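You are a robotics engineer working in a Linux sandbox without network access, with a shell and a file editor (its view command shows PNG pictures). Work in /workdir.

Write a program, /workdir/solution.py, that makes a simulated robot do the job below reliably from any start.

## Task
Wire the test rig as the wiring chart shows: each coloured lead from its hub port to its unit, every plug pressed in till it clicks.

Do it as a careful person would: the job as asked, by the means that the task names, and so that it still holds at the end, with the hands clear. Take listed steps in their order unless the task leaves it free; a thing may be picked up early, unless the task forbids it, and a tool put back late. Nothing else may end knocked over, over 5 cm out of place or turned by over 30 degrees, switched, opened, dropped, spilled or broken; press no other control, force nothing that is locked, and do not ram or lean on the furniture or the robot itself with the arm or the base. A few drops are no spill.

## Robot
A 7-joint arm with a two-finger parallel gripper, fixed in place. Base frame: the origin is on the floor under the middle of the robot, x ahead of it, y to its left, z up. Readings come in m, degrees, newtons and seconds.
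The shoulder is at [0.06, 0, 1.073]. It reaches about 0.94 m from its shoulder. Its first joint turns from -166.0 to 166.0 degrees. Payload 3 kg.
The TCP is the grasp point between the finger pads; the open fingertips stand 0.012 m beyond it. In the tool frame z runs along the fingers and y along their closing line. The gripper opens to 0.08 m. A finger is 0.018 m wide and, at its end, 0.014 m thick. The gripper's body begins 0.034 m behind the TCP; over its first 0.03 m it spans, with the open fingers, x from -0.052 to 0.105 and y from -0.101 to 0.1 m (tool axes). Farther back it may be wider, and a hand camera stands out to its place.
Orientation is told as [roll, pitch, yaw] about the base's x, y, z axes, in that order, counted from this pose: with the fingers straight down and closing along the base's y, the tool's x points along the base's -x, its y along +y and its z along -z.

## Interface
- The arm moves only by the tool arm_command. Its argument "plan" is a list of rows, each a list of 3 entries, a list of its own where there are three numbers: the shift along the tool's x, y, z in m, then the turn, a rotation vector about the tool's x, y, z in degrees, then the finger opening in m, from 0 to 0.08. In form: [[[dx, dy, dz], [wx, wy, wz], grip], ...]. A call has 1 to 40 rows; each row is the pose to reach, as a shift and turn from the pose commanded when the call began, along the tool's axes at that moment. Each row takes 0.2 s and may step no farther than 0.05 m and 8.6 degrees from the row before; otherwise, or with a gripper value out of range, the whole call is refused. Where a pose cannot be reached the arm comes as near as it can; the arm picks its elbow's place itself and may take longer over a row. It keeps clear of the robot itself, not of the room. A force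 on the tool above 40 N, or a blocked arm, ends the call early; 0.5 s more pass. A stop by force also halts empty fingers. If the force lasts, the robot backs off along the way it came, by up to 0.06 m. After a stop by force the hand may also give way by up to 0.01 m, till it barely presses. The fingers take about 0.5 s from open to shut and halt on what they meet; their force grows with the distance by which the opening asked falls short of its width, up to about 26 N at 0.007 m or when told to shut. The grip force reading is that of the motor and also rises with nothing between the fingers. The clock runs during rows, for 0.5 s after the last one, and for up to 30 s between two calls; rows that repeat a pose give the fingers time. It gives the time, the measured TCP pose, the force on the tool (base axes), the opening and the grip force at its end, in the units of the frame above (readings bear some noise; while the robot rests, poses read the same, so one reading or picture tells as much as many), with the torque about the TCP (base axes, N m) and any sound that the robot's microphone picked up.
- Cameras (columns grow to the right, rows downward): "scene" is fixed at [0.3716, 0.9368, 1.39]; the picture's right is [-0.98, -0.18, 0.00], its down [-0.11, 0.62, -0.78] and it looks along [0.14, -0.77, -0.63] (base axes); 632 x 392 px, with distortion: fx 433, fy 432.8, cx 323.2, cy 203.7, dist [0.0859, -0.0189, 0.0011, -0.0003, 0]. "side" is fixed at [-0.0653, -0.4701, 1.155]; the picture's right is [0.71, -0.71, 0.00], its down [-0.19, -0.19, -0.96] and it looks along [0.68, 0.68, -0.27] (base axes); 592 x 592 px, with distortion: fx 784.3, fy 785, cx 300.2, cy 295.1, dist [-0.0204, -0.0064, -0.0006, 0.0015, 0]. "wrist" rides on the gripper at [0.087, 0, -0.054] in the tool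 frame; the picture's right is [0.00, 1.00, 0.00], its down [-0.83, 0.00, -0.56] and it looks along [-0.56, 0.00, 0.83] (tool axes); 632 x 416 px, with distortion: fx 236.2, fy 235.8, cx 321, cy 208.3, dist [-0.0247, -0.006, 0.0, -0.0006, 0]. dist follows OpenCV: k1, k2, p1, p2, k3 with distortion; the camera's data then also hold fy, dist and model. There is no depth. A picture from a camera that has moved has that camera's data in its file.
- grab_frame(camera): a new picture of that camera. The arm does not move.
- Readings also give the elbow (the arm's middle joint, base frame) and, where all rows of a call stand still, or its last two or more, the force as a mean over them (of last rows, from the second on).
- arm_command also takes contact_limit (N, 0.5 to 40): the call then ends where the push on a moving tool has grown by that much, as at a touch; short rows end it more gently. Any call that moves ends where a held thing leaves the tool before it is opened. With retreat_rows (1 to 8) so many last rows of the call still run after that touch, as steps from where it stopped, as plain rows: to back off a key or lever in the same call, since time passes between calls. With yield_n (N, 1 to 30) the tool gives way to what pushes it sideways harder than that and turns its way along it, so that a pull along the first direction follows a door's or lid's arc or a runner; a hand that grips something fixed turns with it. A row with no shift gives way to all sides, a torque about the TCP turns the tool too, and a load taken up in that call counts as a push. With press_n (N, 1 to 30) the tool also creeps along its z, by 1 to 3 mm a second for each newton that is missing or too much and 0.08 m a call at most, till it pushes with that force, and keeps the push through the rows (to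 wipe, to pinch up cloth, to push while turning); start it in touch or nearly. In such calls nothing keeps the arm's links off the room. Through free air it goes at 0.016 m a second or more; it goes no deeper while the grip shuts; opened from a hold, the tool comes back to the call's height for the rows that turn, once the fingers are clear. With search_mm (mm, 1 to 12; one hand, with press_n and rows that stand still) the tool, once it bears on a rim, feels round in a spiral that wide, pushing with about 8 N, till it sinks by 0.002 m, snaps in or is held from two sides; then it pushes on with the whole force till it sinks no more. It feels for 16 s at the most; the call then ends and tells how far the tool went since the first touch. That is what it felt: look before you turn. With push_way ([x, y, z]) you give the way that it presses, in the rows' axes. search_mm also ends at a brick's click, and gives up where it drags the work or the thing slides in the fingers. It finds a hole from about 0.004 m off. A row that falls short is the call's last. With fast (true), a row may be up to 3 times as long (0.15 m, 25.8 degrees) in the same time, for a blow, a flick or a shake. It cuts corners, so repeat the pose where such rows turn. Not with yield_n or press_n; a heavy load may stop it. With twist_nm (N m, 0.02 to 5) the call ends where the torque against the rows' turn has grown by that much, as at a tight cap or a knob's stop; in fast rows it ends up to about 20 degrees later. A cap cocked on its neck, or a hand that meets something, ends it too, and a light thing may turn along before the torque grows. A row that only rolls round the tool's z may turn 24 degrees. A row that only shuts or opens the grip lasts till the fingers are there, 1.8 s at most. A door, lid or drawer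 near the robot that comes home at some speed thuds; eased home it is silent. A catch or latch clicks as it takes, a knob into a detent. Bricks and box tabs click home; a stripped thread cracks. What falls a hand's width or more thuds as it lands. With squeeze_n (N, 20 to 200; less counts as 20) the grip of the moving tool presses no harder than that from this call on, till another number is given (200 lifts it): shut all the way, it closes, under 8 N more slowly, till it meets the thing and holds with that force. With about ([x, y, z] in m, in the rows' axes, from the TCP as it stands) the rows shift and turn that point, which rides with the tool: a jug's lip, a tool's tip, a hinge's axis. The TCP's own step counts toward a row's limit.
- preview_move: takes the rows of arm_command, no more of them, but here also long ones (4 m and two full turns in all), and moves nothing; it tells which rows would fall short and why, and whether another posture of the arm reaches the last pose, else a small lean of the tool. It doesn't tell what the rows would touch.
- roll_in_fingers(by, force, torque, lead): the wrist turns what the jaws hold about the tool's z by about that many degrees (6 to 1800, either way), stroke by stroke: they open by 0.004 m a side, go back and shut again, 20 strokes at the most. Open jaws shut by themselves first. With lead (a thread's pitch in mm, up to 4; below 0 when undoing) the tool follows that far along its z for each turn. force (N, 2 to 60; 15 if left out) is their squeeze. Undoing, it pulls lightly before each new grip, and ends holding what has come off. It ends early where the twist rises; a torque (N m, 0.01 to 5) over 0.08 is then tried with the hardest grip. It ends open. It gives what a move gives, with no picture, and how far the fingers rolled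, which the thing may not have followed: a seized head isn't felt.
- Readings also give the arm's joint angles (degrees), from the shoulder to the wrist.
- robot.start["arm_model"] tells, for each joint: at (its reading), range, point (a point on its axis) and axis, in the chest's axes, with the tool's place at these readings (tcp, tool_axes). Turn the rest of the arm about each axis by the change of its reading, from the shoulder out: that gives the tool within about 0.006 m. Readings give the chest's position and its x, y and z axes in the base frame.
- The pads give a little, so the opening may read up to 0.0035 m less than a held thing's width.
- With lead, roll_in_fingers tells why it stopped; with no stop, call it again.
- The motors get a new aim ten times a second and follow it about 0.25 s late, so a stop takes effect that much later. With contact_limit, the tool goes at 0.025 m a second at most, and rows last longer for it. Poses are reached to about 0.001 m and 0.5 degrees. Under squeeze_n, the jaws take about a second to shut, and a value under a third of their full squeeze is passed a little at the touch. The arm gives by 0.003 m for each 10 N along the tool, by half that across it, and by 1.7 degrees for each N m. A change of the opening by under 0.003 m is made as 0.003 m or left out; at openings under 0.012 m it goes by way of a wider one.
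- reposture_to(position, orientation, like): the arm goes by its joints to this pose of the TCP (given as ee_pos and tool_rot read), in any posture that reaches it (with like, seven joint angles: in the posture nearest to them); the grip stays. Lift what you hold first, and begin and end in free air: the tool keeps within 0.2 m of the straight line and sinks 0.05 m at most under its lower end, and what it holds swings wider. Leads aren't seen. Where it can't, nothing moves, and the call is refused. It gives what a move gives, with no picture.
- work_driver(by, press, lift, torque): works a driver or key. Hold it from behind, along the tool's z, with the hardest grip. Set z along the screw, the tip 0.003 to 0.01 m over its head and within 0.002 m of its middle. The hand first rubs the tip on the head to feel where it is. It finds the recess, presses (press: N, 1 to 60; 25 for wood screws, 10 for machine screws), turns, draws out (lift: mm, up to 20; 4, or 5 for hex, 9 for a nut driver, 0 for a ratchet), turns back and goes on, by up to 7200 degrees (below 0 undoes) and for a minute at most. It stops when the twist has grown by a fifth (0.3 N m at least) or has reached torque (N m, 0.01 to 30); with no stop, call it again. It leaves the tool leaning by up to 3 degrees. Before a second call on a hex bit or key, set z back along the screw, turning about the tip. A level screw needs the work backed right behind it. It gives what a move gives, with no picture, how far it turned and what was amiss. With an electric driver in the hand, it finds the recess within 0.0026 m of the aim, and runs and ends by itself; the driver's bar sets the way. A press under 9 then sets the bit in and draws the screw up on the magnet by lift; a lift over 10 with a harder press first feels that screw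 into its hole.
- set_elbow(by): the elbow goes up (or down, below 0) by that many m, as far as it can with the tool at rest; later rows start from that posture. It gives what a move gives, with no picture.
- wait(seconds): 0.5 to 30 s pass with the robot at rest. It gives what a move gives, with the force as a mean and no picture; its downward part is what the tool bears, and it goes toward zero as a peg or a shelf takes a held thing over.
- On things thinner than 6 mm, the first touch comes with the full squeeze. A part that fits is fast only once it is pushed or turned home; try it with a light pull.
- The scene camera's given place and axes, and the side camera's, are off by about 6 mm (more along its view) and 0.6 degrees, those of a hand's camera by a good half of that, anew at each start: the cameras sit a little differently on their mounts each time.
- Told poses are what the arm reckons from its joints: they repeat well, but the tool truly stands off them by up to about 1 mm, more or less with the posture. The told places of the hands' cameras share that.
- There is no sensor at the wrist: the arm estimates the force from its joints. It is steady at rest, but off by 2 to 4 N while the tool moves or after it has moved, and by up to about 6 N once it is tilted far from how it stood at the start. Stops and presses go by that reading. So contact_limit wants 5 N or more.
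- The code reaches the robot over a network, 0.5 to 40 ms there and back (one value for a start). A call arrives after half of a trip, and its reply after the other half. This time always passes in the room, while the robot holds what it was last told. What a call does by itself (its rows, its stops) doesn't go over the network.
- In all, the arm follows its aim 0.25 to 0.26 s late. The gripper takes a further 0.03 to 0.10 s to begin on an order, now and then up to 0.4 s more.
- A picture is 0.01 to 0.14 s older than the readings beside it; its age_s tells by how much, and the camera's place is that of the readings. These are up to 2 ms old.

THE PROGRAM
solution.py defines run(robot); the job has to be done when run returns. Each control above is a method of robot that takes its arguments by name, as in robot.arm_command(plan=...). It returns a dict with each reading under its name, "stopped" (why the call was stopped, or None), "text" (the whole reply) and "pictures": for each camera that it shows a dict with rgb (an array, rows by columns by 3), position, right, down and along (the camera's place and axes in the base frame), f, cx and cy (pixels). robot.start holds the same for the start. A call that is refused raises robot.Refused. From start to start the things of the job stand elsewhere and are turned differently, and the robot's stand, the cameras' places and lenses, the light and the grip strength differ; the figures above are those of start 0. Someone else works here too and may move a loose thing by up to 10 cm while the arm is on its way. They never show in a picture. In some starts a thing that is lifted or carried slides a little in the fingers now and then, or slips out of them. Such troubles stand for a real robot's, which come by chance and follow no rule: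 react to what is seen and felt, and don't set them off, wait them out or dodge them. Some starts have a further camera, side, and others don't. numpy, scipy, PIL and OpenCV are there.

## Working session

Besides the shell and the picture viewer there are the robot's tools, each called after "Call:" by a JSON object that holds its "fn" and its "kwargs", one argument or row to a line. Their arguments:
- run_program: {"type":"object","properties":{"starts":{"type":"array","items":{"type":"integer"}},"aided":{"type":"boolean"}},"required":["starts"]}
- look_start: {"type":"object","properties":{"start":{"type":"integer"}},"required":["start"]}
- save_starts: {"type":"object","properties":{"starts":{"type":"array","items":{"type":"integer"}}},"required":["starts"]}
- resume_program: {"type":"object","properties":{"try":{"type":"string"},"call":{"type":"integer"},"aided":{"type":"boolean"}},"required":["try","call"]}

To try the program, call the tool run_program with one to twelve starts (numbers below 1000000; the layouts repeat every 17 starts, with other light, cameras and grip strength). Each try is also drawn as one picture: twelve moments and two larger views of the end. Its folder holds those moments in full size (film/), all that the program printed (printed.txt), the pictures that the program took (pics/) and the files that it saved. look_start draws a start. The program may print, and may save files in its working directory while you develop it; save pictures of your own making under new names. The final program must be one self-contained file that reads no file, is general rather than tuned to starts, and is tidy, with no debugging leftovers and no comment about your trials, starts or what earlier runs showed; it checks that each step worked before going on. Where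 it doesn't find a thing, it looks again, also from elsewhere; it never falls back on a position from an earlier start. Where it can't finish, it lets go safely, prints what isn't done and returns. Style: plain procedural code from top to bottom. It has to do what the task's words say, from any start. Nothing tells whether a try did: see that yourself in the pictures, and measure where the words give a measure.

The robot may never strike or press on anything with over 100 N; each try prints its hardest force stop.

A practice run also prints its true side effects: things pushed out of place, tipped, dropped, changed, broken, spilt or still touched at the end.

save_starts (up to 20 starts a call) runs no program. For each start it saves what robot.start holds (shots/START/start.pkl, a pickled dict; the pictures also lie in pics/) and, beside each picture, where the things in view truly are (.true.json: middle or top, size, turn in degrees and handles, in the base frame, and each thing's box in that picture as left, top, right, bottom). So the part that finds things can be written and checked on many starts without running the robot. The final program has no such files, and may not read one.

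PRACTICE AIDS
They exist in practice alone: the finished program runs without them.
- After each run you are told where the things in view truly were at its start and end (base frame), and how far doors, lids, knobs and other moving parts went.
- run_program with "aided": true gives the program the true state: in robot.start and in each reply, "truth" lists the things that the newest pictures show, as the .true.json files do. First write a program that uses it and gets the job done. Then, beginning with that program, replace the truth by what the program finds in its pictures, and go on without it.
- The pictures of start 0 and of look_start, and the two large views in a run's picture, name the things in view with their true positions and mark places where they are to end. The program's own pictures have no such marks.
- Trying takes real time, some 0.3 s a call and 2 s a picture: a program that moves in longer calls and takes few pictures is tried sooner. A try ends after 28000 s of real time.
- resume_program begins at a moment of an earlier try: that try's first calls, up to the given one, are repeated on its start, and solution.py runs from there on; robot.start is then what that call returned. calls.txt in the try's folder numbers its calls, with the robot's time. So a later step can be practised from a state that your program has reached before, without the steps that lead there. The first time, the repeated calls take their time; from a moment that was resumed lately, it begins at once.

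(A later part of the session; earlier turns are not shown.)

```bash
cd /workdir && ls && wc -l src/*.py && cat dev/head.py dev/build.sh && cat src/10_base.py src/20_arm.py
```

```text
dev
pics
runs
shots
solution.py
src
start0
v
  159 src/10_base.py
  110 src/20_arm.py
  267 src/30_rig.py
  126 src/40_plugs.py
   41 src/50_chart.py
  156 src/60_grasp.py
  176 src/70_insert.py
   57 src/90_run.py
 1092 total
import pickle as _pk, time as _time, sys as _sys
import numpy as _np
_np.set_printoptions(precision=4, suppress=True, linewidth=200)
_log=open('log.txt','w'); _N=[0]; _T0=_time.time()
def DBG(*a):
    print(*[round(float(x),4) if isinstance(x,(float,_np.floating)) else x for x in a],file=_log,flush=True)
def KEEP(job,picture):
    _N[0]+=1
    who=_sys._getframe(2).f_code.co_name
    name=f'k{_N[0]:03d}_{who}'
    DBG('   pic',name,'real',int(_time.time()-_T0))
    _pk.dump(dict(pic=picture,truth=job['reading'].get('truth'),job={k:v for k,v in job.items() if k not in ('robot','reading')}),open(name+'.pkl','wb'))
def TP(job,c,tag=''):
    T=[t for t in job['reading'].get('truth') or [] if t['name']==c+' plug']
    if T:
        p,A=job['pose']; t=min(T,key=lambda t:_np.linalg.norm(t['centre']-p))
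        DBG('   true',tag,c,'rig',to_rig(job['rig'],t['centre']),'tool',(t['centre']-p)@A,'yaw',round(t['yaw']-job['rig'][3]),'tilt',t['tilt'])
cd /workdir; cat dev/head.py src/*.py "$@" > solution.py; python3 -m pyflakes solution.py 2>/dev/null; python3 -c "import ast;ast.parse(open('solution.py').read())"
"""Wires the test rig as its chart shows."""
import cv2
import numpy as np
from scipy.optimize import least_squares
from scipy.spatial.transform import Rotation

DOWN = np.diag([-1.0, 1.0, -1.0])
UP = np.array([0.0, 0.0, 1.0])
SHOULDER = np.array([0.06, 0.0, 1.073])
EYE = np.array([0.087, 0.0, -0.054])
PAD_MIDDLE = np.array([0.0, 0.0, 0.003])
PAD_FACE, PAD_BACK, PAD_TIP = 0.009, 0.0096, 0.0105

# The rig's frame: origin in the middle of the sockets' plane, x from the hub to the units, y to the left.
COLUMNS = 0.052 * np.array([2, 1, 0, -1, -2])
HUB_X, UNIT_X = -0.079, 0.027
HUB_FRONT, HUB_BACK, HUB_END = -0.105, -0.061, 0.130
UNIT_FRONT, UNIT_BACK, UNIT_HALF = -0.001, 0.044, 0.023
BOARD_X, BOARD_Y, BOARD_Z, BENCH_Z = 0.115, 0.134, -0.028, -0.044
SOCKETS = np.array([[x, y, 0.0] for x in (HUB_X, UNIT_X) for y in COLUMNS])
USUAL_BENCH = 0.75

# The chart's frame: at the sockets' height under the middle of its hub row, x into its face, which leans back.
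CHART_PADS = np.array([[x, 1.5 * y, z] for x, z in ((0.0, 0.0174), (0.0667, 0.1324)) for y in COLUMNS])
CHART_FOOT, CHART_HALF, CHART_TOP, CHART_SLOPE = -0.035, 0.21, 0.225, 1.73

# A plug's frame: origin in the middle of its body, z along the nose, y across its wide side.
# hue is (log red/green, log green/blue); size and nose are extents along the plug's axes.
HALF_BODY, RELIEF = 0.013, 0.010
WIPE_RANGE = 62
PLUGS = {"blue": dict(hue=(-0.85, -0.5), size=(0.010, 0.017), nose=(0.0045, 0.012, 0.009), round=False),
         "green": dict(hue=(-1.05, 0.6), size=(0.013, 0.015), nose=(0.008, 0.0115, 0.013), round=False),
         "red": dict(hue=(1.15, 0.1), size=(0.012, 0.012), nose=(0.0055, 0.0055, 0.010), round=True),
         "yellow": dict(hue=(0.18, 1.35), size=(0.013, 0.015), nose=(0.008, 0.0115, 0.013), round=False),
         "white": dict(hue=(0.04, 0.06), size=(0.011, 0.011), nose=(0.0035, 0.0035, 0.014), round=True)}


# ---------------------------------------------------------------- geometry

def about_z(degrees):
    c, s = np.cos(np.radians(degrees)), np.sin(np.radians(degrees))
    return np.array([[c, -s, 0], [s, c, 0], [0, 0, 1]])


def about_y(degrees):
    c, s = np.cos(np.radians(degrees)), np.sin(np.radians(degrees))
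    return np.array([[c, 0, s], [0, 1, 0], [-s, 0, c]])


def turn(vector):
    return cv2.Rodrigues(np.asarray(vector, float))[0]


def unit(vector):
    return vector / (np.linalg.norm(vector, axis=-1, keepdims=True) + 1e-12)


def tool_axes(heading, lean=0.0):
    """Fingers down and tipped towards the heading by lean; the hand camera trails behind."""
    return about_z(heading) @ about_y(-lean) @ DOWN


def bearing(point):
    return np.degrees(np.arctan2(point[1] - SHOULDER[1], point[0] - SHOULDER[0]))


def from_rig(rig, points):
    return np.asarray(points, float) @ about_z(rig[3]).T + rig[:3]


def to_rig(rig, points):
    return (np.asarray(points, float) - rig[:3]) @ about_z(rig[3])


def camera_pose(picture, mount=None):
    """Place and axes of a camera, with the correction for how it sits on its mount."""
    mount = picture.get("mount", np.zeros(6)) if mount is None else mount
    axes = np.array([picture["right"], picture["down"], picture["along"]]).T
    return picture["position"] + axes @ mount[:3], axes @ turn(mount[3:])


def to_pixels(picture, seen):
    depth = np.maximum(seen[..., 2], 1e-3)
    x, y = np.clip(seen[..., 0] / depth, -1.7, 1.7), np.clip(seen[..., 1] / depth, -1.2, 1.2)
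    k1, k2, p1, p2, k3 = picture.get("dist", np.zeros(5))
    r = x * x + y * y
    scale = 1 + r * (k1 + r * (k2 + r * k3))
    u = x * scale + 2 * p1 * x * y + p2 * (r + 2 * x * x)
    v = y * scale + p1 * (r + 2 * y * y) + 2 * p2 * x * y
    return np.stack([picture["cx"] + picture["f"] * u, picture["cy"] + picture.get("fy", picture["f"]) * v], -1)


def project(picture, points, mount=None):
    place, axes = camera_pose(picture, mount)
    return to_pixels(picture, (np.asarray(points) - place) @ axes)


def rays(picture, pixels):
    matrix = np.array([[picture["f"], 0, picture["cx"]], [0, picture.get("fy", picture["f"]), picture["cy"]], [0, 0, 1]])
    flat = cv2.undistortPoints(np.asarray(pixels, float).reshape(-1, 1, 2), matrix,
                               np.asarray(picture.get("dist", np.zeros(5)), float)).reshape(-1, 2)
    place, axes = camera_pose(picture)
    return place, unit(np.c_[flat, np.ones(len(flat))] @ axes.T)


def on_level(picture, pixels, height):
    place, ways = rays(picture, pixels)
    return place + ways * ((height - place[2]) / np.minimum(ways[:, 2:], -1e-3))


def sample(image, pixels, how=cv2.INTER_LINEAR):
    return cv2.remap(image, np.asarray(pixels, np.float32), None, how)


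def level_grid(frame, xs, ys, z=0.0):
    """Points of a level grid in a rig-like frame; rows run along its x and columns along its y."""
    x, y = np.meshgrid(xs, ys, indexing="ij")
    return from_rig(frame, np.stack([x, y, np.full_like(x, z)], -1))


def log_colours(picture, dark=8):
    return np.log(cv2.GaussianBlur(picture["rgb"].astype(np.float32), (0, 0), 0.7) + dark)


def box_corners(low, high):
    return np.array([[x, y, z] for x in (low[0], high[0]) for y in (low[1], high[1]) for z in (low[2], high[2])])


def finger_parts(opening):
    """Corners of the convex pieces of both fingers, in the tool frame."""
    inner = opening / 2
    tip = box_corners((-0.009, inner, -0.0065), (0.009, inner + 0.0145, 0.012))
    shank = np.r_[box_corners((-0.009, inner + 0.008, -0.006), (0.009, inner + 0.016, -0.006)),
                  box_corners((-0.0105, inner + 0.014, -0.045), (0.0105, inner + 0.028, -0.026))]
    return [part * [1, side, 1] for side in (1, -1) for part in (tip, shank)]


def clear_of_hand(picture, margin=1):
    """1 where the picture shows the room and 0 where it shows the gripper."""
    mask = np.ones(picture["rgb"].shape[:2], np.uint8)
    if "tool" in picture:
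        place, axes = picture["tool"]
        for part in finger_parts(picture["opening"]):
            outline = cv2.convexHull(np.round(project(picture, part @ axes.T + place) * 16).astype(np.int32))
            cv2.fillConvexPoly(mask, outline, 0, shift=4)
        mask[int(0.91 * len(mask)):] = 0
        mask = cv2.erode(mask, np.ones((2 * margin + 1,) * 2, np.uint8))
    return mask.astype(np.float32)


def fine_peak(scores):
    """Index of the greatest score, to a fraction of a step, and that score."""
    top = np.unravel_index(scores.argmax(), scores.shape)
    fine = np.array(top, float)
    for axis, index in enumerate(top):
        if 0 < index < scores.shape[axis] - 1:
            low, mid, high = (scores[top[:axis] + (index + k,) + top[axis + 1:]] for k in (-1, 0, 1))
            fine[axis] += 0.5 * (low - high) / min(low - 2 * mid + high, -1e-9)
    return fine, scores[top]


# ---------------------------------------------------------------- moving the arm

def measured_pose(reading):
    return np.array(reading["ee_pos"]), Rotation.from_euler("xyz", reading["tool_rot"], degrees=True).as_matrix() @ DOWN


def stretch(place, axes):
    """Distance from the shoulder to the wrist that a tool pose needs; the straight arm makes 0.719 m."""
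    offset = SHOULDER - (place - 0.207 * axes[:, 2])
    along = offset @ axes[:, 2]
    return np.hypot(along, np.linalg.norm(offset - along * axes[:, 2]) - 0.088)


def note_reading(job, reading, aim=None):
    """Keeps the newest reading, its sounds, and the pose from which the next rows count."""
    job["reading"] = reading
    job["pose"] = measured_pose(reading)
    followed = aim is not None and not reading["stopped"] and np.linalg.norm(aim[0] - job["pose"][0]) < 0.02
    job["aim"] = aim if followed else job["pose"]
    job["sounds"] += " " + str(reading.get("heard", ""))
    DBG('   .', reading['time_s'], reading['ee_pos'], reading['tool_rot'], 'F', reading.get('mean force', reading['contact_force']), 'w', reading['gripper_width'], reading['grasp_force'], 'q', [int(a) for a in reading['joint angles']], (reading['stopped'] or '')[:150], reading.get('heard', ''))
    return reading


def send(job, poses, grip=None, **options):
    """Runs poses of the base frame as the rows of one call."""
    job["grip"] = job["grip"] if grip is None else float(np.clip(grip, 0, 0.08))
    place, axes = job["aim"]
    plan = [[((p - place) @ axes).tolist(), Rotation.from_matrix(axes.T @ a).as_rotvec(degrees=True).tolist(), job["grip"]]
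            for p, a in poses]
    return note_reading(job, job["robot"].arm_command(plan=plan, **options), poses[-1])


def move_through(job, waypoints, grip=None, speed=0.15, spin=40.0, **options):
    """Goes through (place, axes) waypoints with a soft start and end. Tells whether it got there unstopped."""
    poses = [job["aim"]]
    for place, axes in waypoints:
        poses.append((np.array(place, float), poses[-1][1] if axes is None else axes))
    turns = [Rotation.from_matrix(a[1].T @ b[1]).as_rotvec() for a, b in zip(poses, poses[1:])]
    spans = [max(np.linalg.norm(b[0] - a[0]) / speed, np.degrees(np.linalg.norm(w)) / spin, 1e-4)
             for a, b, w in zip(poses, poses[1:], turns)]
    ends = np.cumsum(spans)
    count = int(np.ceil(ends[-1] / 0.2))
    rows = []
    for moment in ends[-1] * (1 - np.cos(np.pi * np.arange(1, count + 1) / count)) / 2:
        k = min(int(np.searchsorted(ends, moment)), len(spans) - 1)
        share = 1 - (ends[k] - moment) / spans[k]
        rows.append((poses[k][0] + share * (poses[k + 1][0] - poses[k][0]), poses[k][1] @ turn(share * turns[k])))
    while rows:
        start = job["aim"]
        batch = rows[:40]
        far = [k for k, row in enumerate(batch) if angle_between(start[1], row[1]) > 160]
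        batch = batch[:far[0]] if far else batch
        rows = rows[len(batch):]
        long_rows = any(np.linalg.norm(a[0] - b[0]) > 0.048 or angle_between(a[1], b[1]) > 8.0
                        for a, b in zip([start] + batch, batch))
        if send(job, batch, grip, **(dict(options, fast=True) if long_rows else options))["stopped"]:
            return False
    return True


def move(job, place, axes=None, **options):
    return move_through(job, [(place, axes)], **options)


def wrist_heading(place, axes):
    """The tool's heading, counted within the one turn that the wrist can make there."""
    lowest = bearing(place) - 150
    return lowest + (np.degrees(np.arctan2(-axes[0, 1], axes[1, 1])) - lowest) % 360


def route(job, place, axes, height):
    """Waypoints that rise to a height, cross over with the wrist turning the way it can, and come down at a pose."""
    start, end = (np.r_[point[:2], max(point[2], height)] for point in (job["aim"][0], place))
    headings = wrist_heading(*job["aim"]), wrist_heading(place, axes)
    between = [(start + share * (end - start), tool_axes(headings[0] + share * (headings[1] - headings[0])))
               for share in (0.33, 0.67) if abs(headings[1] - headings[0]) > 150]
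    return [(start, None)] + between + [(end, axes), (place, axes)]


def travel(job, place, axes, grip=None):
    return move_through(job, route(job, place, axes, job["rig"][2] + 0.16), grip, speed=0.22, spin=50)


def angle_between(axes, other):
    return np.degrees(np.arccos(np.clip((np.trace(axes.T @ other) - 1) / 2, -1, 1)))


def set_grip(job, opening):
    return send(job, [job["aim"]], opening)["gripper_width"]


def look(job, camera="wrist"):
    picture = dict(job["robot"].grab_frame(camera=camera)["pictures"][camera])
    if camera == "wrist":
        picture.update(mount=job["mount"], tool=job["pose"], opening=job["reading"]["gripper_width"])
    KEEP(job, picture)
    return picture


def view(job, target, heading, lean, height, back):
    """Takes a picture, with empty open fingers, from that high over the target and that far behind it."""
    axes = tool_axes(heading, lean)
    place = target + UP * height - about_z(heading)[:, 0] * back - axes @ EYE
    while stretch(place, axes) > 0.70:
        place = place - 0.01 * about_z(bearing(place))[:, 0]
    travel(job, place, axes, 0.08)
    return look(job)
```

```bash
cd /workdir && cat src/30_rig.py src/40_plugs.py
```

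```text
# ---------------------------------------------------------------- finding the rig

def rig_guesses(picture, top, middle=(0.5, 0.0), span=0.9, step=0.005):
    """Likely rig poses, best first: a dark bar and a row of grey blocks with a strip of wood between."""
    ticks = np.arange(-span, span, step)
    frame = np.array([middle[0], middle[1], top, 0.0])
    colours = log_colours(picture)
    warm = colours[..., 0] - colours[..., 2]
    warm = np.minimum(warm, 3 * (colours[..., 0] - colours[..., 1]))
    warm = np.clip(warm - np.percentile(warm, 20), 0.0, 0.6)
    on_top = project(picture, level_grid(frame, ticks, ticks))
    seen = sample(np.ones_like(warm), on_top) > 0.99
    in_reach = np.linalg.norm((level_grid(frame, ticks, ticks) - SHOULDER)[..., :2], axis=-1) < 0.95
    layers = [sample(warm, project(picture, level_grid(frame, ticks, ticks, BOARD_Z))), sample(warm, on_top),
              sample(colours.mean(2), on_top)]
    layers = [np.where(seen, layer, np.median(layer[seen]) if seen.any() else 0).astype(np.float32) for layer in layers]
    half = int(0.2 / step)
    around = level_grid(np.zeros(4), *[np.arange(-half, half + 1) * step] * 2)

    def mean_over(layer, region):
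        return cv2.filter2D(layer, -1, (region / region.sum()).astype(np.float32), borderType=cv2.BORDER_REPLICATE)

    found = []
    for heading in range(-96, 97, 6):
        x, y, _ = np.moveaxis(around @ about_z(heading), -1, 0)
        wide = np.abs(y) < HUB_END
        hub = wide & (x > HUB_FRONT + 0.014) & (x < HUB_BACK)
        strip = wide & (x > HUB_BACK + 0.005) & (x < UNIT_FRONT - 0.005)
        blocks = wide & (x > UNIT_FRONT) & (x < UNIT_BACK)
        beside = (np.abs(np.abs(y) - 0.155) < 0.015) & (x > HUB_FRONT) & (x < UNIT_FRONT)
        before = wide & (np.abs(x + 0.15) < 0.015)
        wood = mean_over(layers[0], strip)
        cues = [wood - mean_over(layers[0], beside), wood - mean_over(layers[1], hub),
                wood - mean_over(layers[1], blocks),
                mean_over(layers[2], beside | before | blocks | strip) - mean_over(layers[2], hub)]
        score = np.prod(np.maximum(cues, 0), 0) * seen * in_reach
        i, j = np.unravel_index(score.argmax(), score.shape)
        found.append((score[i, j] ** 0.25, np.array([middle[0] + ticks[i], middle[1] + ticks[j], top, heading])))
    guesses = []
    for score, rig in sorted(found, key=lambda item: -item[0]):
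        if score > 0.1 and all(np.linalg.norm(rig[:2] - other[:2]) > 0.04 or abs(rig[3] - other[3]) > 20 for other in guesses):
            guesses.append(rig)
    return guesses[:3]


PLAN_STEP = 0.0005
PLAN_XS, PLAN_YS = np.arange(-0.135, 0.0751, PLAN_STEP), np.arange(-0.16, 0.1601, PLAN_STEP)


def plan_view(picture, rig):
    """The sockets' plane as seen from straight above: its fine detail, and where it is in view."""
    pixels = project(picture, level_grid(rig, PLAN_XS, PLAN_YS))
    grey = np.sqrt(picture["rgb"].astype(np.float32).mean(2) + 4)
    seen = sample(clear_of_hand(picture, 3), pixels) > 0.99
    flat = sample(grey, pixels, cv2.INTER_CUBIC) * seen
    smooth = cv2.GaussianBlur(flat, (0, 0), 6) / (cv2.GaussianBlur(seen.astype(np.float32), (0, 0), 6) + 1e-6)
    return cv2.GaussianBlur((flat - smooth) * seen, (0, 0), 1.0), seen


def plan_window(centre, half):
    i, j = int(round((centre[0] - PLAN_XS[0]) / PLAN_STEP)), int(round((centre[1] - PLAN_YS[0]) / PLAN_STEP))
    a, b = (int(round(size / PLAN_STEP)) for size in half)
    return slice(i - a, i + a + 1), slice(j - b, j + b + 1)


def roundness(detail):
    """How much each place is the middle of a small outline that looks the same when turned half round."""
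    gx, gy = cv2.Sobel(detail, -1, 0, 1)[::2, ::2], cv2.Sobel(detail, -1, 1, 0)[::2, ::2]
    size = np.hypot(gx, gy)
    gx, gy = (g / (size + 2 * np.median(size) + 1e-6) for g in (gx, gy))
    votes = np.zeros((2,) + gx.shape, np.float32)
    for a in range(0, 8):
        for b in range(-9, 10):
            if a > 0 or b > 0:
                for k, g in enumerate((gx, gy)):
                    votes[k] -= np.roll(g, (a, b), (0, 1)) * np.roll(g, (-a, -b), (0, 1))
    energy = [cv2.boxFilter(g * g, -1, (19, 15), normalize=False) / 2 + 1.5 for g in (gx, gy)]
    return np.minimum(votes[0] / energy[0], votes[1] / energy[1])


def socket_middles(picture, rig):
    """Rig-frame points where the sockets' middles appear, near where they are expected, and which were seen."""
    detail, seen = plan_view(picture, rig)
    points, good = SOCKETS.copy(), np.zeros(len(SOCKETS), bool)
    for k, socket in enumerate(SOCKETS):
        inner, outer = plan_window(socket, (0.009, 0.011)), plan_window(socket, (0.013, 0.015))
        peak, score = fine_peak(cv2.matchTemplate(detail[outer], detail[inner][::-1, ::-1].copy(), cv2.TM_CCOEFF_NORMED))
        points[k, :2] += (peak - 8) * PLAN_STEP / 2
        good[k] = score > 0.55 and seen[inner].all() and np.abs(peak - 8).max() < 7.5
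    return points, good


def fit_sockets(picture, rig):
    """Lays the pattern of ten sockets on a close picture. Gives the rig pose and the picture fitted to it, or None."""
    votes = cv2.GaussianBlur(cv2.dilate(roundness(plan_view(picture, rig)[0]), np.ones((3, 3))), (0, 0), 1)
    votes = np.pad(votes, 30)
    best = (-1.0, None)
    for scale in np.arange(0.92, 1.081, 0.01):
        for angle in np.arange(-8, 8.1, 0.5):
            spots = scale * SOCKETS @ about_z(angle).T
            index = np.round((spots[:, :2] - [PLAN_XS[0], PLAN_YS[0]]) / 0.001).astype(int) + 30
            total = sum(votes[i - 20:i + 21, j - 20:j + 21] for i, j in index)
            peak, score = fine_peak(total)
            if score > best[0]:
                best = (score, spots + np.r_[(peak - 20) * 0.001, 0])
    points, good = best[1], np.ones(len(SOCKETS), bool)
    fitted = dict(picture)
    for _ in range(3):
        pixels = project(fitted, from_rig(rig, points[good]))
        rig = least_squares(lambda r: (project(picture, from_rig(r, SOCKETS[good])) - pixels).ravel(), rig,
                            loss="soft_l1", x_scale=[1, 1, 1, 500]).x
        fit = least_squares(lambda m: np.r_[(project(picture, from_rig(rig, SOCKETS[good]), picture["mount"] + m) - pixels).ravel(),
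                                            10 * m], np.zeros(6), loss="soft_l1", f_scale=0.3)
        fitted["mount"] = picture["mount"] + fit.x
        points, good = socket_middles(fitted, rig)
        if good.sum() < 6:
            return None
    errors = np.linalg.norm(points - SOCKETS, axis=1)
    DBG('sockets', best[0], good.sum(), errors * 1000, rig)
    return (rig, fitted) if (good & (errors < 0.0006)).sum() >= 6 else None


def learn_marks(picture, rig):
    """Remembers how each socket and each half of its label look, to find the rig again by them."""
    detail, seen = plan_view(picture, rig)
    marks = []
    for socket in SOCKETS:
        for shift, half in (((0, 0), (0.009, 0.011)), ((-0.018, 0.01), (0.007, 0.011)), ((-0.018, -0.01), (0.007, 0.011))):
            centre = socket + np.r_[shift, 0]
            if seen[plan_window(centre, half)].all():
                marks.append((centre, np.array(half), detail[plan_window(centre, half)].copy()))
    return marks


def match_marks(picture, rig, marks, reach):
    """Rig-frame places of the marks that show near their expected places, and the pixels where they do."""
    detail, seen = plan_view(picture, rig)
    centres, spots = [], []
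    for centre, half, patch in marks:
        if seen[plan_window(centre, half)].mean() > 0.9:
            scores = cv2.matchTemplate(detail[plan_window(centre, half + reach)], patch, cv2.TM_CCOEFF_NORMED)
            peak, score = fine_peak(scores)
            if score > 0.62:
                centres.append(centre)
                spots.append(centre + np.r_[(peak - (len(scores) - 1) / 2) * PLAN_STEP, 0])
    if len(centres) < 4:
        return np.zeros((0, 3)), np.zeros((0, 2))
    centres, spots = np.array(centres), np.array(spots)
    agree = cv2.estimateAffinePartial2D(centres[:, :2] * 1000, spots[:, :2] * 1000, ransacReprojThreshold=1.5)[1].ravel() > 0
    return centres[agree], project(picture, from_rig(rig, spots[agree]))


def pad_edges(picture):
    """Pixels on the tips and on the backs of the two black finger pads, with the tool axis and the value that each marks."""
    place, axes = picture["tool"]
    grey = cv2.GaussianBlur(picture["rgb"].astype(np.float32).mean(2), (0, 0), 0.5)
    step = 0.0001
    ys, zs = np.arange(-0.01, 0.02, step), np.arange(-0.02, 0.028, step)
    y, z = np.meshgrid(ys, zs, indexing="ij")
    edges = []
    for side in (1, -1):
        grid = np.stack([np.full_like(y, PAD_FACE), side * (picture["opening"] / 2 + y), z], -1)
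        pixels = project(picture, grid @ axes.T + place)
        face = sample(grey, pixels, cv2.INTER_CUBIC)
        level = np.log(np.maximum(face, 0) + 10)
        tip_inside, back_inside = cv2.blur(level, (20, 60)), cv2.blur(level, (130, 20))
        rise_tip = np.roll(tip_inside, (45, -14), (0, 1)) - np.roll(tip_inside, (45, 14), (0, 1))
        rise_back = np.roll(back_inside, (-14, 85), (0, 1)) - np.roll(back_inside, (14, 85), (0, 1))
        corner = (np.minimum(rise_tip, rise_back) + 0.3 * (rise_tip + rise_back))[100:-25, 180:-25]
        i, j = np.array(np.unravel_index(corner.argmax(), corner.shape)) + [100, 180]
        if min(rise_tip[i, j], rise_back[i, j]) < 0.5:
            continue
        for axis, profile, line, value in (
                (2, face[i - 70:i - 20, j - 22:j + 23].mean(0), pixels[i - 45, j - 22:j + 23], PAD_TIP),
                (1, face[i - 18:i + 19, j - 140:j - 30].mean(1), pixels[i - 18:i + 19, j - 85],
                 side * (picture["opening"] / 2 + PAD_BACK))):
            dark = (profile[-5:].mean() - profile) / (profile[-5:].mean() - profile[:5].mean())
            at = np.clip((dark - 0.25) * 2, 0, 1).sum() - 0.5
            edges.append(([np.interp(at, np.arange(len(line)), line[:, k]) for k in (0, 1)], axis, value))
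    return edges


def pad_errors(picture, edges, mount):
    """How far, in the tool frame, the seen pad edges lie from where they are."""
    place, axes = picture["tool"]
    eye, ways = rays(dict(picture, mount=mount), [edge[0] for edge in edges])
    eye, ways = (eye - place) @ axes, ways @ axes
    points = eye + ways * ((PAD_FACE - eye[0]) / ways[:, :1])
    return np.array([point[axis] - value for point, (_, axis, value) in zip(points, edges)])


def calibrate(pictures, rig, marks, pad_weight=2000):
    """Solves for how the hand camera sits and where the rig is, from the rig's marks and the finger pads."""
    matches = [match_marks(picture, rig, marks, 0.014) for picture in pictures]
    pads = [pad_edges(picture) for picture in pictures]

    def errors(x):
        parts = [x[:3] / 0.003, x[3:6] / 0.007]
        for k, (picture, (centres, pixels), edges) in enumerate(zip(pictures, matches, pads)):
            play = x[10 + 6 * k:16 + 6 * k]
            parts += [(project(picture, from_rig(x[6:10], centres), x[:6] + play) - pixels).ravel() / 0.2,
                      play[:3] / 0.0004, play[3:] / 0.001]
            if edges:
                parts.append(pad_errors(picture, edges, x[:6]) * pad_weight)
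        return np.concatenate(parts)

    fit = least_squares(errors, np.r_[np.zeros(6), rig, np.zeros(6 * len(pictures))], loss="soft_l1", f_scale=2, x_scale="jac")
    DBG('calibrate', [len(m[0]) for m in matches], [len(p) for p in pads], fit.x[:10], 'rms', np.sqrt(np.mean(fit.fun ** 2)))
    return fit.x[:6], fit.x[6:10], [len(centres) for centres, _ in matches]


def measure_rig(job, guess):
    """Closes in on a guess, and measures both the rig and the hand camera's seat. Tells whether the rig was there."""
    overview = view(job, guess[:3], bearing(guess) - 20, -10, 0.38, 0.15)
    for rig in rig_guesses(overview, guess[2], guess[:2], 0.35)[:1]:
        middle = from_rig(rig, [-0.03, 0, 0])
        pictures = [view(job, middle, rig[3], -4, 0.18, 0.075)]
        fitted = fit_sockets(pictures[0], rig)
        if fitted:
            rig, marks = fitted[0], learn_marks(fitted[1], fitted[0])
            pictures += [view(job, middle, rig[3] + swing, -5, 0.2, 0.13) for swing in (65, -50)]
            mount, rig, counts = calibrate(pictures, rig, marks)
            if min(counts) >= 8:
                job.update(mount=mount, rig=rig, marks=marks)
                return True
    return False


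def find_rig(job):
    """Tries what the fixed cameras suggest, then looks over the bench with the hand camera."""
    top = job["rig"][2]
    for camera in ("scene", "side", "scene"):
        if camera in job["robot"].start["pictures"]:
            if any(measure_rig(job, guess) for guess in rig_guesses(look(job, camera), top)[:2]):
                return True
    return any(measure_rig(job, np.r_[about_z(way)[:2, 0] * 0.7, top, 0]) for way in (30, 0, 60, -30, -60))


def fit_marks(job, picture, rig, reach):
    """The rig pose near a given one that fits the marks in a picture, or None."""
    centres, pixels = match_marks(picture, rig, job["marks"], reach)
    if len(centres) < 5:
        return None

    def errors(x):
        return np.r_[(project(picture, from_rig(rig + np.insert(x, 2, 0), centres)) - pixels).ravel() / 0.3, x[2]]

    shift = least_squares(errors, np.zeros(3), loss="soft_l1", x_scale=[1, 1, 500]).x
    DBG('track', len(centres), shift * [1000, 1000, 1])
    return rig + np.insert(shift, 2, 0)


def track_rig(job, picture):
    """Finds the rig again in a picture, also if it has been moved. Tells whether it was seen."""
    rig = fit_marks(job, picture, job["rig"], 0.008)
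    if rig is None:
        DBG('track failed')
        for guess in rig_guesses(picture, job["rig"][2], job["rig"][:2], 0.3):
            rough = fit_marks(job, picture, guess, 0.018)
            rig = None if rough is None else fit_marks(job, picture, rough, 0.004)
            if rig is not None:
                break
    if rig is not None:
        job["rig"] = rig
    return rig is not None


# ---------------------------------------------------------------- finding plugs

def likeness(picture, colour):
    """An image in which a lead of that colour stands about 1 above its surroundings, and one of small gaps in it, as in print."""
    colours = log_colours(picture, 22)
    hue = np.float32(PLUGS[colour]["hue"])
    seen = colours[..., :2] - colours[..., 1:]
    if colour == "white":
        image = 1.5 * colours.mean(2) - np.minimum(2.5 * np.linalg.norm(seen - hue, axis=2), 1.2)
    else:
        image = np.clip((seen @ hue - np.abs(seen @ (hue[::-1] * np.float32([1, -1])))) / (hue @ hue), 0, 1)
    return image, cv2.morphologyEx(image, cv2.MORPH_BLACKHAT, np.ones((5, 5)))


def plug_guesses(picture, colour, height, step=0.0015):
    """Rough poses of plugs that lie near that height, best first: a short bar with a cable at one end only."""
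    eye = camera_pose(picture)[0]
    middle = on_level(picture, [[picture["cx"], picture["cy"] - 40]], height)[0]
    ticks = np.arange(-1.15, 1.15, step / (eye[2] - height)) * (eye[2] - height)
    points = level_grid(np.r_[middle, 0], ticks, ticks)
    pixels = project(picture, points)
    flat, mottle = (sample(image, pixels) for image in likeness(picture, colour))
    seen = cv2.erode(sample(clear_of_hand(picture, 3), pixels), np.ones((15, 15))) > 0.99
    around = level_grid(np.zeros(4), *[np.arange(-22, 23) * step] * 2)
    side = PLUGS[colour]["size"][1] / 2
    headings = np.arange(0, 360, 12)
    scores = []
    for heading in headings:
        u, v, _ = np.moveaxis(around @ about_z(heading), -1, 0)

        def mean_over(along, across, length, width, image=flat):
            region = np.clip((length - np.abs(u - along)) / step + 0.5, 0, 1) * np.clip((width - np.abs(v - across)) / step + 0.5, 0, 1)
            return cv2.filter2D(image, -1, (region / region.sum()).astype(np.float32))

        cable, front = mean_over(-0.023, 0, 0.007, 0.0015), mean_over(0.02, 0, 0.003, 0.007)
        cues = []
        for sign in (1, -1):
            body = mean_over(0, sign * side * 0.5, 0.009, 0.0018)
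            cues += [body - mean_over(0, sign * (side + 0.0055), 0.011, 0.002), body - front,
                     1.3 * (cable - mean_over(-0.023, sign * 0.007, 0.007, 0.002))]
        cues = np.tanh(1.5 * np.array(cues))
        scores.append(0.6 * cues.min(0) + 0.4 * cues.mean(0) - 3 * mean_over(0, 0, 0.009, 0.002, mottle))
    best = np.max(scores, 0) * seen
    peaks = np.argwhere((best == cv2.dilate(best, np.ones((15, 15)))) & (best > 0.25))
    peaks = sorted(map(tuple, peaks), key=lambda peak: -best[peak])[:8]
    return [(points[peak], headings[np.argmax([score[peak] for score in scores])], best[peak]) for peak in peaks]


def outline(colour, eyes):
    """Points on a plug's outline, their outward ways and their weights, as seen from eyes given in the plug's frame."""
    half = np.array(PLUGS[colour]["size"]) / 2
    bend = half[0] if PLUGS[colour]["round"] else 0.0012

    def rim(ways):
        return np.sign(ways) * np.r_[half - bend, 0] + bend * ways

    facing = unit(eyes * [1, 1, 0])[:, None]
    sideways = np.cross(UP, facing) * np.array([1, -1])[:, None]
    points = [rim(sideways) + UP * z for z in np.linspace(-0.0105, 0.0105, 6)]
    points += [sideways * radius + UP * z for z, radius in ((-0.0165, 0.0033), (-0.019, 0.003), (-0.022, 0.0026), (-0.026, 0.002))]
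    ways = [sideways] * len(points)
    weights = [1.0] * 2 * len(points)
    for end, shares in ((1, (-0.7, -0.45, -0.15, 0.15, 0.45, 0.7)), (-1, (-0.8, -0.7, 0.7, 0.8))):
        depth = facing * np.where(eyes[:, 2] * end > HALF_BODY, -1, 1)[:, None, None]
        start = rim(sideways[:, :1]) * np.array(shares)[:, None]
        if PLUGS[colour]["round"]:
            reach = bend * np.sqrt(1 - np.array(shares)[:, None] ** 2)
        else:
            reach = ((half - start[..., :2] * np.sign(depth[..., :2])) / (np.abs(depth[..., :2]) + 1e-6)).min(-1, keepdims=True)
        points.append(start + depth * reach + UP * end * HALF_BODY)
        ways.append(np.broadcast_to(UP * end, start.shape))
        weights += [1.0 if end > 0 else 0.5] * len(shares)
    return np.concatenate(points, 1), np.concatenate(ways, 1), np.array(weights) / np.sum(weights)


def outline_contrast(layer, colour, places, axes, margin):
    """For many poses at once: how well a picture shows the plug's colour just inside the outline and not just outside."""
    picture, image, mottle, clear = layer
    eye, lens = camera_pose(picture)
    points, ways, weights = outline(colour, np.einsum("ni,nij->nj", eye - places, axes))
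    to_camera = np.swapaxes(axes, 1, 2) @ lens
    inner, outer = (to_pixels(picture, ((points + sign * margin * ways) @ to_camera + ((places - eye) @ lens)[:, None]).astype(np.float32))
                    for sign in (-1, 1))
    within = np.concatenate([inner[:, 0:12:2] * share + inner[:, 1:12:2] * (1 - share) for share in (0.2, 0.5, 0.8)], 1)
    contrast = np.tanh(2 * (sample(image, inner) - sample(image, outer))) * sample(clear, inner) * sample(clear, outer)
    return contrast @ weights - 2 * (sample(mottle, within) * sample(clear, within)).mean(1)


def fit_plug(pictures, colour, place, axes, spread, rolls=()):
    """Fits a plug's outline to pictures by a narrowing random search. Gives its place, its axes and each picture's score.

    The rows of spread are the ways in which the pose is uncertain: a shift, then turns about the plug's own axes.
    """
    layers = [(picture, *likeness(picture, colour), clear_of_hand(picture, 2)) for picture in pictures]
    chance = np.random.default_rng(0)

    def poses(changes):
        tips, rolls = (Rotation.from_rotvec(changes[:, 3:] * part).as_matrix() for part in ([1, 1, 0], UP))
        return place + changes[:, :3], axes @ tips @ rolls

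    def narrow(changes, margins):
        for margin in margins:
            scores = sum(outline_contrast(layer, colour, *poses(changes), margin) for layer in layers)
            best = changes[np.argsort(-scores)[:30]]
            changes = np.r_[best[:10], best[chance.integers(15, size=300)]
                            + 0.16 * chance.normal(size=(300, 30)) @ (best - best.mean(0))]
        return scores.max(), changes

    finest = max(1.5 * np.linalg.norm(camera_pose(pictures[-1])[0] - place) / pictures[-1]["f"], 0.0007)
    changes = narrow(chance.normal(size=(2000, len(spread))) @ spread, np.linspace(0.003, 0.0018, 6))[1]
    wobble = chance.normal(size=changes.shape) * [0.0004, 0.0004, 0.0004, 0.03, 0.03, 0.25]
    starts = [changes + wobble + np.eye(6)[5] * np.radians(roll) for roll in rolls] or [changes]
    fits = [narrow(start, np.linspace(0.0015, finest, 7)) for start in starts]
    places, turned = poses(max(fits, key=lambda fit: fit[0])[1][:10].mean(0, keepdims=True))
    return places[0], turned[0], np.array([outline_contrast(layer, colour, places, turned, 1.2 * finest)[0] for layer in layers])


def lying_plug(pictures, colour, guess):
    """Fits a plug to pictures, from a guess made in the first of them."""
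    place, heading = guess[:2]
    sight = unit(place - camera_pose(pictures[0])[0])
    spread = np.r_[np.diag([0.002, 0.002, 0.002, 0.2, 0.4, 0]), [np.r_[sight * 0.014 / abs(sight[2]), 0, 0, 0]]]
    return fit_plug(pictures, colour, place, about_z(heading) @ about_y(110), spread,
                    [0] if PLUGS[colour]["round"] else [0, 45, 90, 135])
```

```bash
cd /workdir && cat src/50_chart.py src/60_grasp.py
```

```text
# ---------------------------------------------------------------- reading the chart

def read_chart(picture, top, step=0.004):
    """Finds the chart's two rows of coloured pads. Gives its frame and each colour's (unit, hub) sockets, or None."""
    pads = []
    for colour in PLUGS:
        image = likeness(picture, colour)[0]
        blobs, ground = (cv2.morphologyEx(image, cv2.MORPH_OPEN, np.ones((size, size))) for size in (5, 17))
        pads.append(cv2.GaussianBlur(np.minimum((blobs - ground) * clear_of_hand(picture, 6), 0.7), (0, 0), 1.5))
    any_pad = np.max([pad * (0.3 if colour == "white" else 1) for colour, pad in zip(PLUGS, pads)], 0)
    eye, lens = camera_pose(picture)
    ahead = np.r_[eye[:2], top, np.degrees(np.arctan2(lens[1, 2], lens[0, 2]))]
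    places = level_grid(ahead, np.arange(0.25, 0.85, step), np.arange(-0.45, 0.45, step))
    levels = {z: sample(any_pad, project(picture, places + UP * z)) for z in set(CHART_PADS[:, 2])}
    best = (-1.0, None)
    for swing in range(-60, 61, 2):
        shifts = np.round(CHART_PADS @ about_z(swing).T / step).astype(int)
        total = sum(np.roll(levels[pad[2]], -shift[:2], (0, 1)) for pad, shift in zip(CHART_PADS, shifts))
        if total.max() > best[0]:
            best = (total.max(), np.r_[places.reshape(-1, 3)[total.argmax()], ahead[3] + swing])
    pixels = project(picture, from_rig(best[1], CHART_PADS)).reshape(2, 5, 2)
    shown = np.array([sample(cv2.dilate(pad, np.ones((3, 3))), pixels) for pad in pads])
    columns = shown.argmax(2)
    ranked = np.sort(shown, 2)
    DBG('chart', best, ranked[..., -1].min(), (ranked[..., -2] / (ranked[..., -1] + 1e-6)).max())
    if (ranked[..., -1] < 0.08 + 1.5 * ranked[..., -2]).any() or any(len(set(row)) < 5 for row in columns.T):
        return None
    return best[1], {colour: (5 + int(at_unit), int(at_hub)) for colour, (at_hub, at_unit) in zip(PLUGS, columns)}


def find_chart(job):
    """Looks about from over the rig until the chart is read."""
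    for swing, back in ((-30, 0.15), (-45, 0.05), (-15, 0.1), (15, 0.15), (-70, 0.15), (50, 0.15)):
        rig = job["rig"]
        found = read_chart(view(job, rig[:3], bearing(rig) + swing, 40, 0.27, back), rig[2])
        if found:
            job["chart"], job["wiring"] = found
            return True
    return False


# ---------------------------------------------------------------- picking a plug up

def box_points(low, high, step):
    return np.stack(np.meshgrid(*[np.linspace(a, b, int(np.ceil((b - a) / step)) + 1) for a, b in zip(low, high)]), -1).reshape(-1, 3)


def hand_points(opening):
    """Points on the fingertips, and on the rest of the hand with some room to spare, in the tool frame."""
    inner = opening / 2
    finger = np.r_[box_points((-0.009, inner - 0.005, -0.006), (0.009, inner + 0.0145, 0.012), 0.01),
                   box_points((-0.012, inner + 0.012, -0.022), (0.012, inner + 0.03, -0.022), 0.012)]
    return np.r_[finger, finger * [1, -1, 1],
                 box_points((-0.021, -0.104, -0.031), (0.021, 0.104, -0.031), 0.016),
                 box_points((-0.033, -0.104, -0.045), (0.033, 0.104, -0.045), 0.022),
                 box_points((-0.056, -0.021, -0.09), (-0.056, 0.021, -0.047), 0.015),
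                 box_points((0.072, -0.017, -0.085), (0.12, 0.017, -0.04), 0.016),
                 box_points((-0.05, -0.05, -0.25), (0.05, 0.05, -0.1), 0.1)]


def skyline(job, points):
    """The height of the known things (bench, rig, seated plugs, chart) under each point."""
    x, y, _ = np.moveaxis(to_rig(job["rig"], points), -1, 0)
    height = np.full(x.shape, BENCH_Z + 0.001)
    for front, back, top in ((-BOARD_X, BOARD_X, BOARD_Z), (HUB_FRONT, HUB_BACK, 0), (UNIT_FRONT, UNIT_BACK, 0), (0.052, BOARD_X, 0.029)):
        height[(x > front - 0.002) & (x < back + 0.002) & (np.abs(y) < BOARD_Y + 0.002)] = top
    for socket in job["seated"]:
        height[np.hypot(x - SOCKETS[socket, 0], y - SOCKETS[socket, 1]) < 0.012] = 2 * HALF_BODY + RELIEF
    x, y, _ = np.moveaxis(to_rig(job["chart"], points), -1, 0)
    chart = np.minimum(BENCH_Z + CHART_SLOPE * (x - CHART_FOOT), CHART_TOP + 0.02)
    return job["rig"][2] + np.maximum(height, np.where(np.abs(y) < CHART_HALF + 0.01, chart, -1))


def room_for(job, places, axes, opening, floor=0.0):
    """For many tool poses: whether the arm reaches them with the hand clear of the known things."""
    points = hand_points(opening) @ np.swapaxes(axes, 1, 2) + places[:, None]
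    clear = (points[..., 2] > np.maximum(skyline(job, points), floor)).all(1)
    return np.array([free and stretch(place, turned) < 0.712 for free, place, turned in zip(clear, places, axes)])


def plan_grasp(job, colour, place, axes):
    """The best grip on the rear of a plug's body: (cost, tool place, tool axes, opening), or None."""
    plug = PLUGS[colour]
    opening = np.hypot(*plug["size"]) + 0.004 if not plug["round"] else plug["size"][1] + 0.011
    floor = min(place[2] - plug["size"][0] / 2 - 0.0005, job["rig"][2] + BENCH_Z + 0.005)
    options = []
    for roll in range(0, 360, 10):
        frame = axes @ about_z(roll)
        askew = 0 if plug["round"] else abs((roll + 90) % 180 - 90)
        if abs(frame[2, 1]) > 0.65:
            continue
        for angle in range(35, 111, 5):
            tool = frame @ about_y(-angle)
            for shallow in (0.0, 0.003, 0.005, 0.0065, 0.0075, 0.0085):
                cost = (abs(angle - 43) / 20 + 2 * (angle > WIPE_RANGE) + 80 * shallow + 3 * abs(frame[2, 1])
                        + min((askew / 22) ** 2, 2 + ((90 - askew) / 22) ** 2) + 2 * (1 + tool[2, 2]))
                if tool[2, 2] < -0.66:
                    options.append((cost, place + frame @ [shallow, 0, -0.006] - tool @ PAD_MIDDLE, tool, opening))
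    options.sort(key=lambda option: option[0])
    for first in range(0, len(options), 100):
        some = options[first:first + 100]
        free = room_for(job, np.array([o[1] for o in some]), np.array([o[2] for o in some]), opening, floor)
        if free.any():
            return some[free.argmax()]
    return None


def loose_guesses(job, picture, colour):
    """Plug guesses but for those on the chart or in a socket; those beside the rig come first."""
    eye, rig = camera_pose(picture)[0], job["rig"]
    kept = []
    for place, heading, score in plug_guesses(picture, colour, rig[2] - 0.028):
        x, y, _ = to_rig(rig, place)
        behind, along, _ = to_rig(job["chart"], place)
        seated = from_rig(rig, SOCKETS[sorted(job["seated"])] + UP * HALF_BODY)
        in_socket = (np.linalg.norm(np.cross(seated - eye, unit(place - eye)), axis=1) < 0.012).any()
        if not in_socket and not (behind > CHART_FOOT and abs(along) < CHART_HALF + 0.1):
            kept.append((place, heading, score - 0.3 * (abs(x) < BOARD_X + 0.01 and abs(y) < BOARD_Y + 0.01)))
    return sorted(kept, key=lambda guess: -guess[2])


def inspect(job, colour, spot):
    """Looks at a spot from two sides. Gives the loose plugs of that colour there, each with the best grip on it."""
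    heading = job["rig"][3] if np.abs(to_rig(job["rig"], spot)[1]) < 0.17 else job["chart"][3]
    pictures = [view(job, spot + about_z(heading)[:, 1] * side, heading, -10, 0.21, 0.09) for side in (0.065, -0.065)]
    track_rig(job, pictures[0])
    plugs = []
    for order in (1, -1):
        for guess in loose_guesses(job, pictures[::order][0], colour)[:4]:
            place, axes, scores = lying_plug(pictures[::order], colour, guess)
            DBG('fit', colour, to_rig(job['rig'], place), axes[:, 2] @ about_z(job['rig'][3]), guess[2], scores)
            if scores.mean() > (0.86 if colour == "white" else 0.72) and scores.min() > 0.6:
                plugs.append((place, axes, plan_grasp(job, colour, place, axes)))
        if plugs:
            break
    return plugs


def find_loose_plugs(job, colour, expected=None):
    """Looks where a plug is expected, if anywhere, and then over the bench all round the rig."""
    plugs = [] if expected is None else inspect(job, colour, expected)
    for ahead, aside in ((0, -0.22), (-0.12, -0.08), (0, 0.22), (0.05, -0.42)):
        if plugs:
            break
        heading = job["chart"][3]
        picture = view(job, job["rig"][:3] + about_z(heading) @ [ahead, aside, 0], heading, -18, 0.33, 0.08)
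        track_rig(job, picture)
        for guess in loose_guesses(job, picture, colour)[:2]:
            if not plugs and guess[2] > 0.4:
                plugs = inspect(job, colour, guess[0])
    return plugs


def grip_side(job, colour):
    """Across which of its axes (0 or 1) the fingers hold the plug's body, or None if they don't."""
    size = np.array(PLUGS[colour]["size"])
    misfit = np.abs(job["reading"]["gripper_width"] + 0.0008 - size)
    return None if misfit.min() > 0.0013 else int(misfit[1] <= misfit[0])


def pick(job, colour, place, axes, grasp):
    """Takes a last look and grips the plug. Gives how it sits in the hand, or None."""
    _, spot, tool, opening = grasp
    above = spot - 0.035 * tool[:, 2] + 0.008 * UP
    if not travel(job, above, tool, opening):
        return None
    picture = look(job)
    across = np.linalg.svd([place - camera_pose(picture)[0]])[2][1:]
    place, axes, score = fit_plug([picture], colour, place, axes, np.c_[0.002 * across, np.zeros((2, 3))])
    DBG('last look', score, 'cost', grasp[0], 'tool z', tool[:, 2] @ about_z(job['rig'][3]), 'y', tool[:, 1] @ about_z(job['rig'][3]))
    grasp = plan_grasp(job, colour, place, axes)
    if score[0] < 0.5 or grasp is None or angle_between(tool, grasp[2]) > 25:
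        return None
    _, spot, tool, _ = grasp
    move(job, spot + 0.006 * UP, tool, speed=0.04)
    move(job, spot, speed=0.01, contact_limit=6)
    spot, tool = job["pose"]
    set_grip(job, 0)
    side = grip_side(job, colour)
    if side is None:
        let_go(job)
        return None
    middle, nose = (place - spot) @ tool * [1, 0, 1], unit(axes[:, 2] @ tool * [1, 0, 1])
    pivot = middle + nose * ((PAD_MIDDLE - middle) @ nose)
    held = dict(colour=colour, side=side, pivot=pivot, angle=np.degrees(np.arctan2(nose[0], nose[2])),
                length=(middle - pivot) @ nose + HALF_BODY + PLUGS[colour]["nose"][2])
    DBG('held', held)
    TP(job, colour, 'picked')
    return held


def let_go(job):
    set_grip(job, max(job["reading"]["gripper_width"], 0.012) + 0.012)
    place, axes = job["aim"]
    move(job, place + 0.012 * UP - 0.07 * axes[:, 2], speed=0.08)
```

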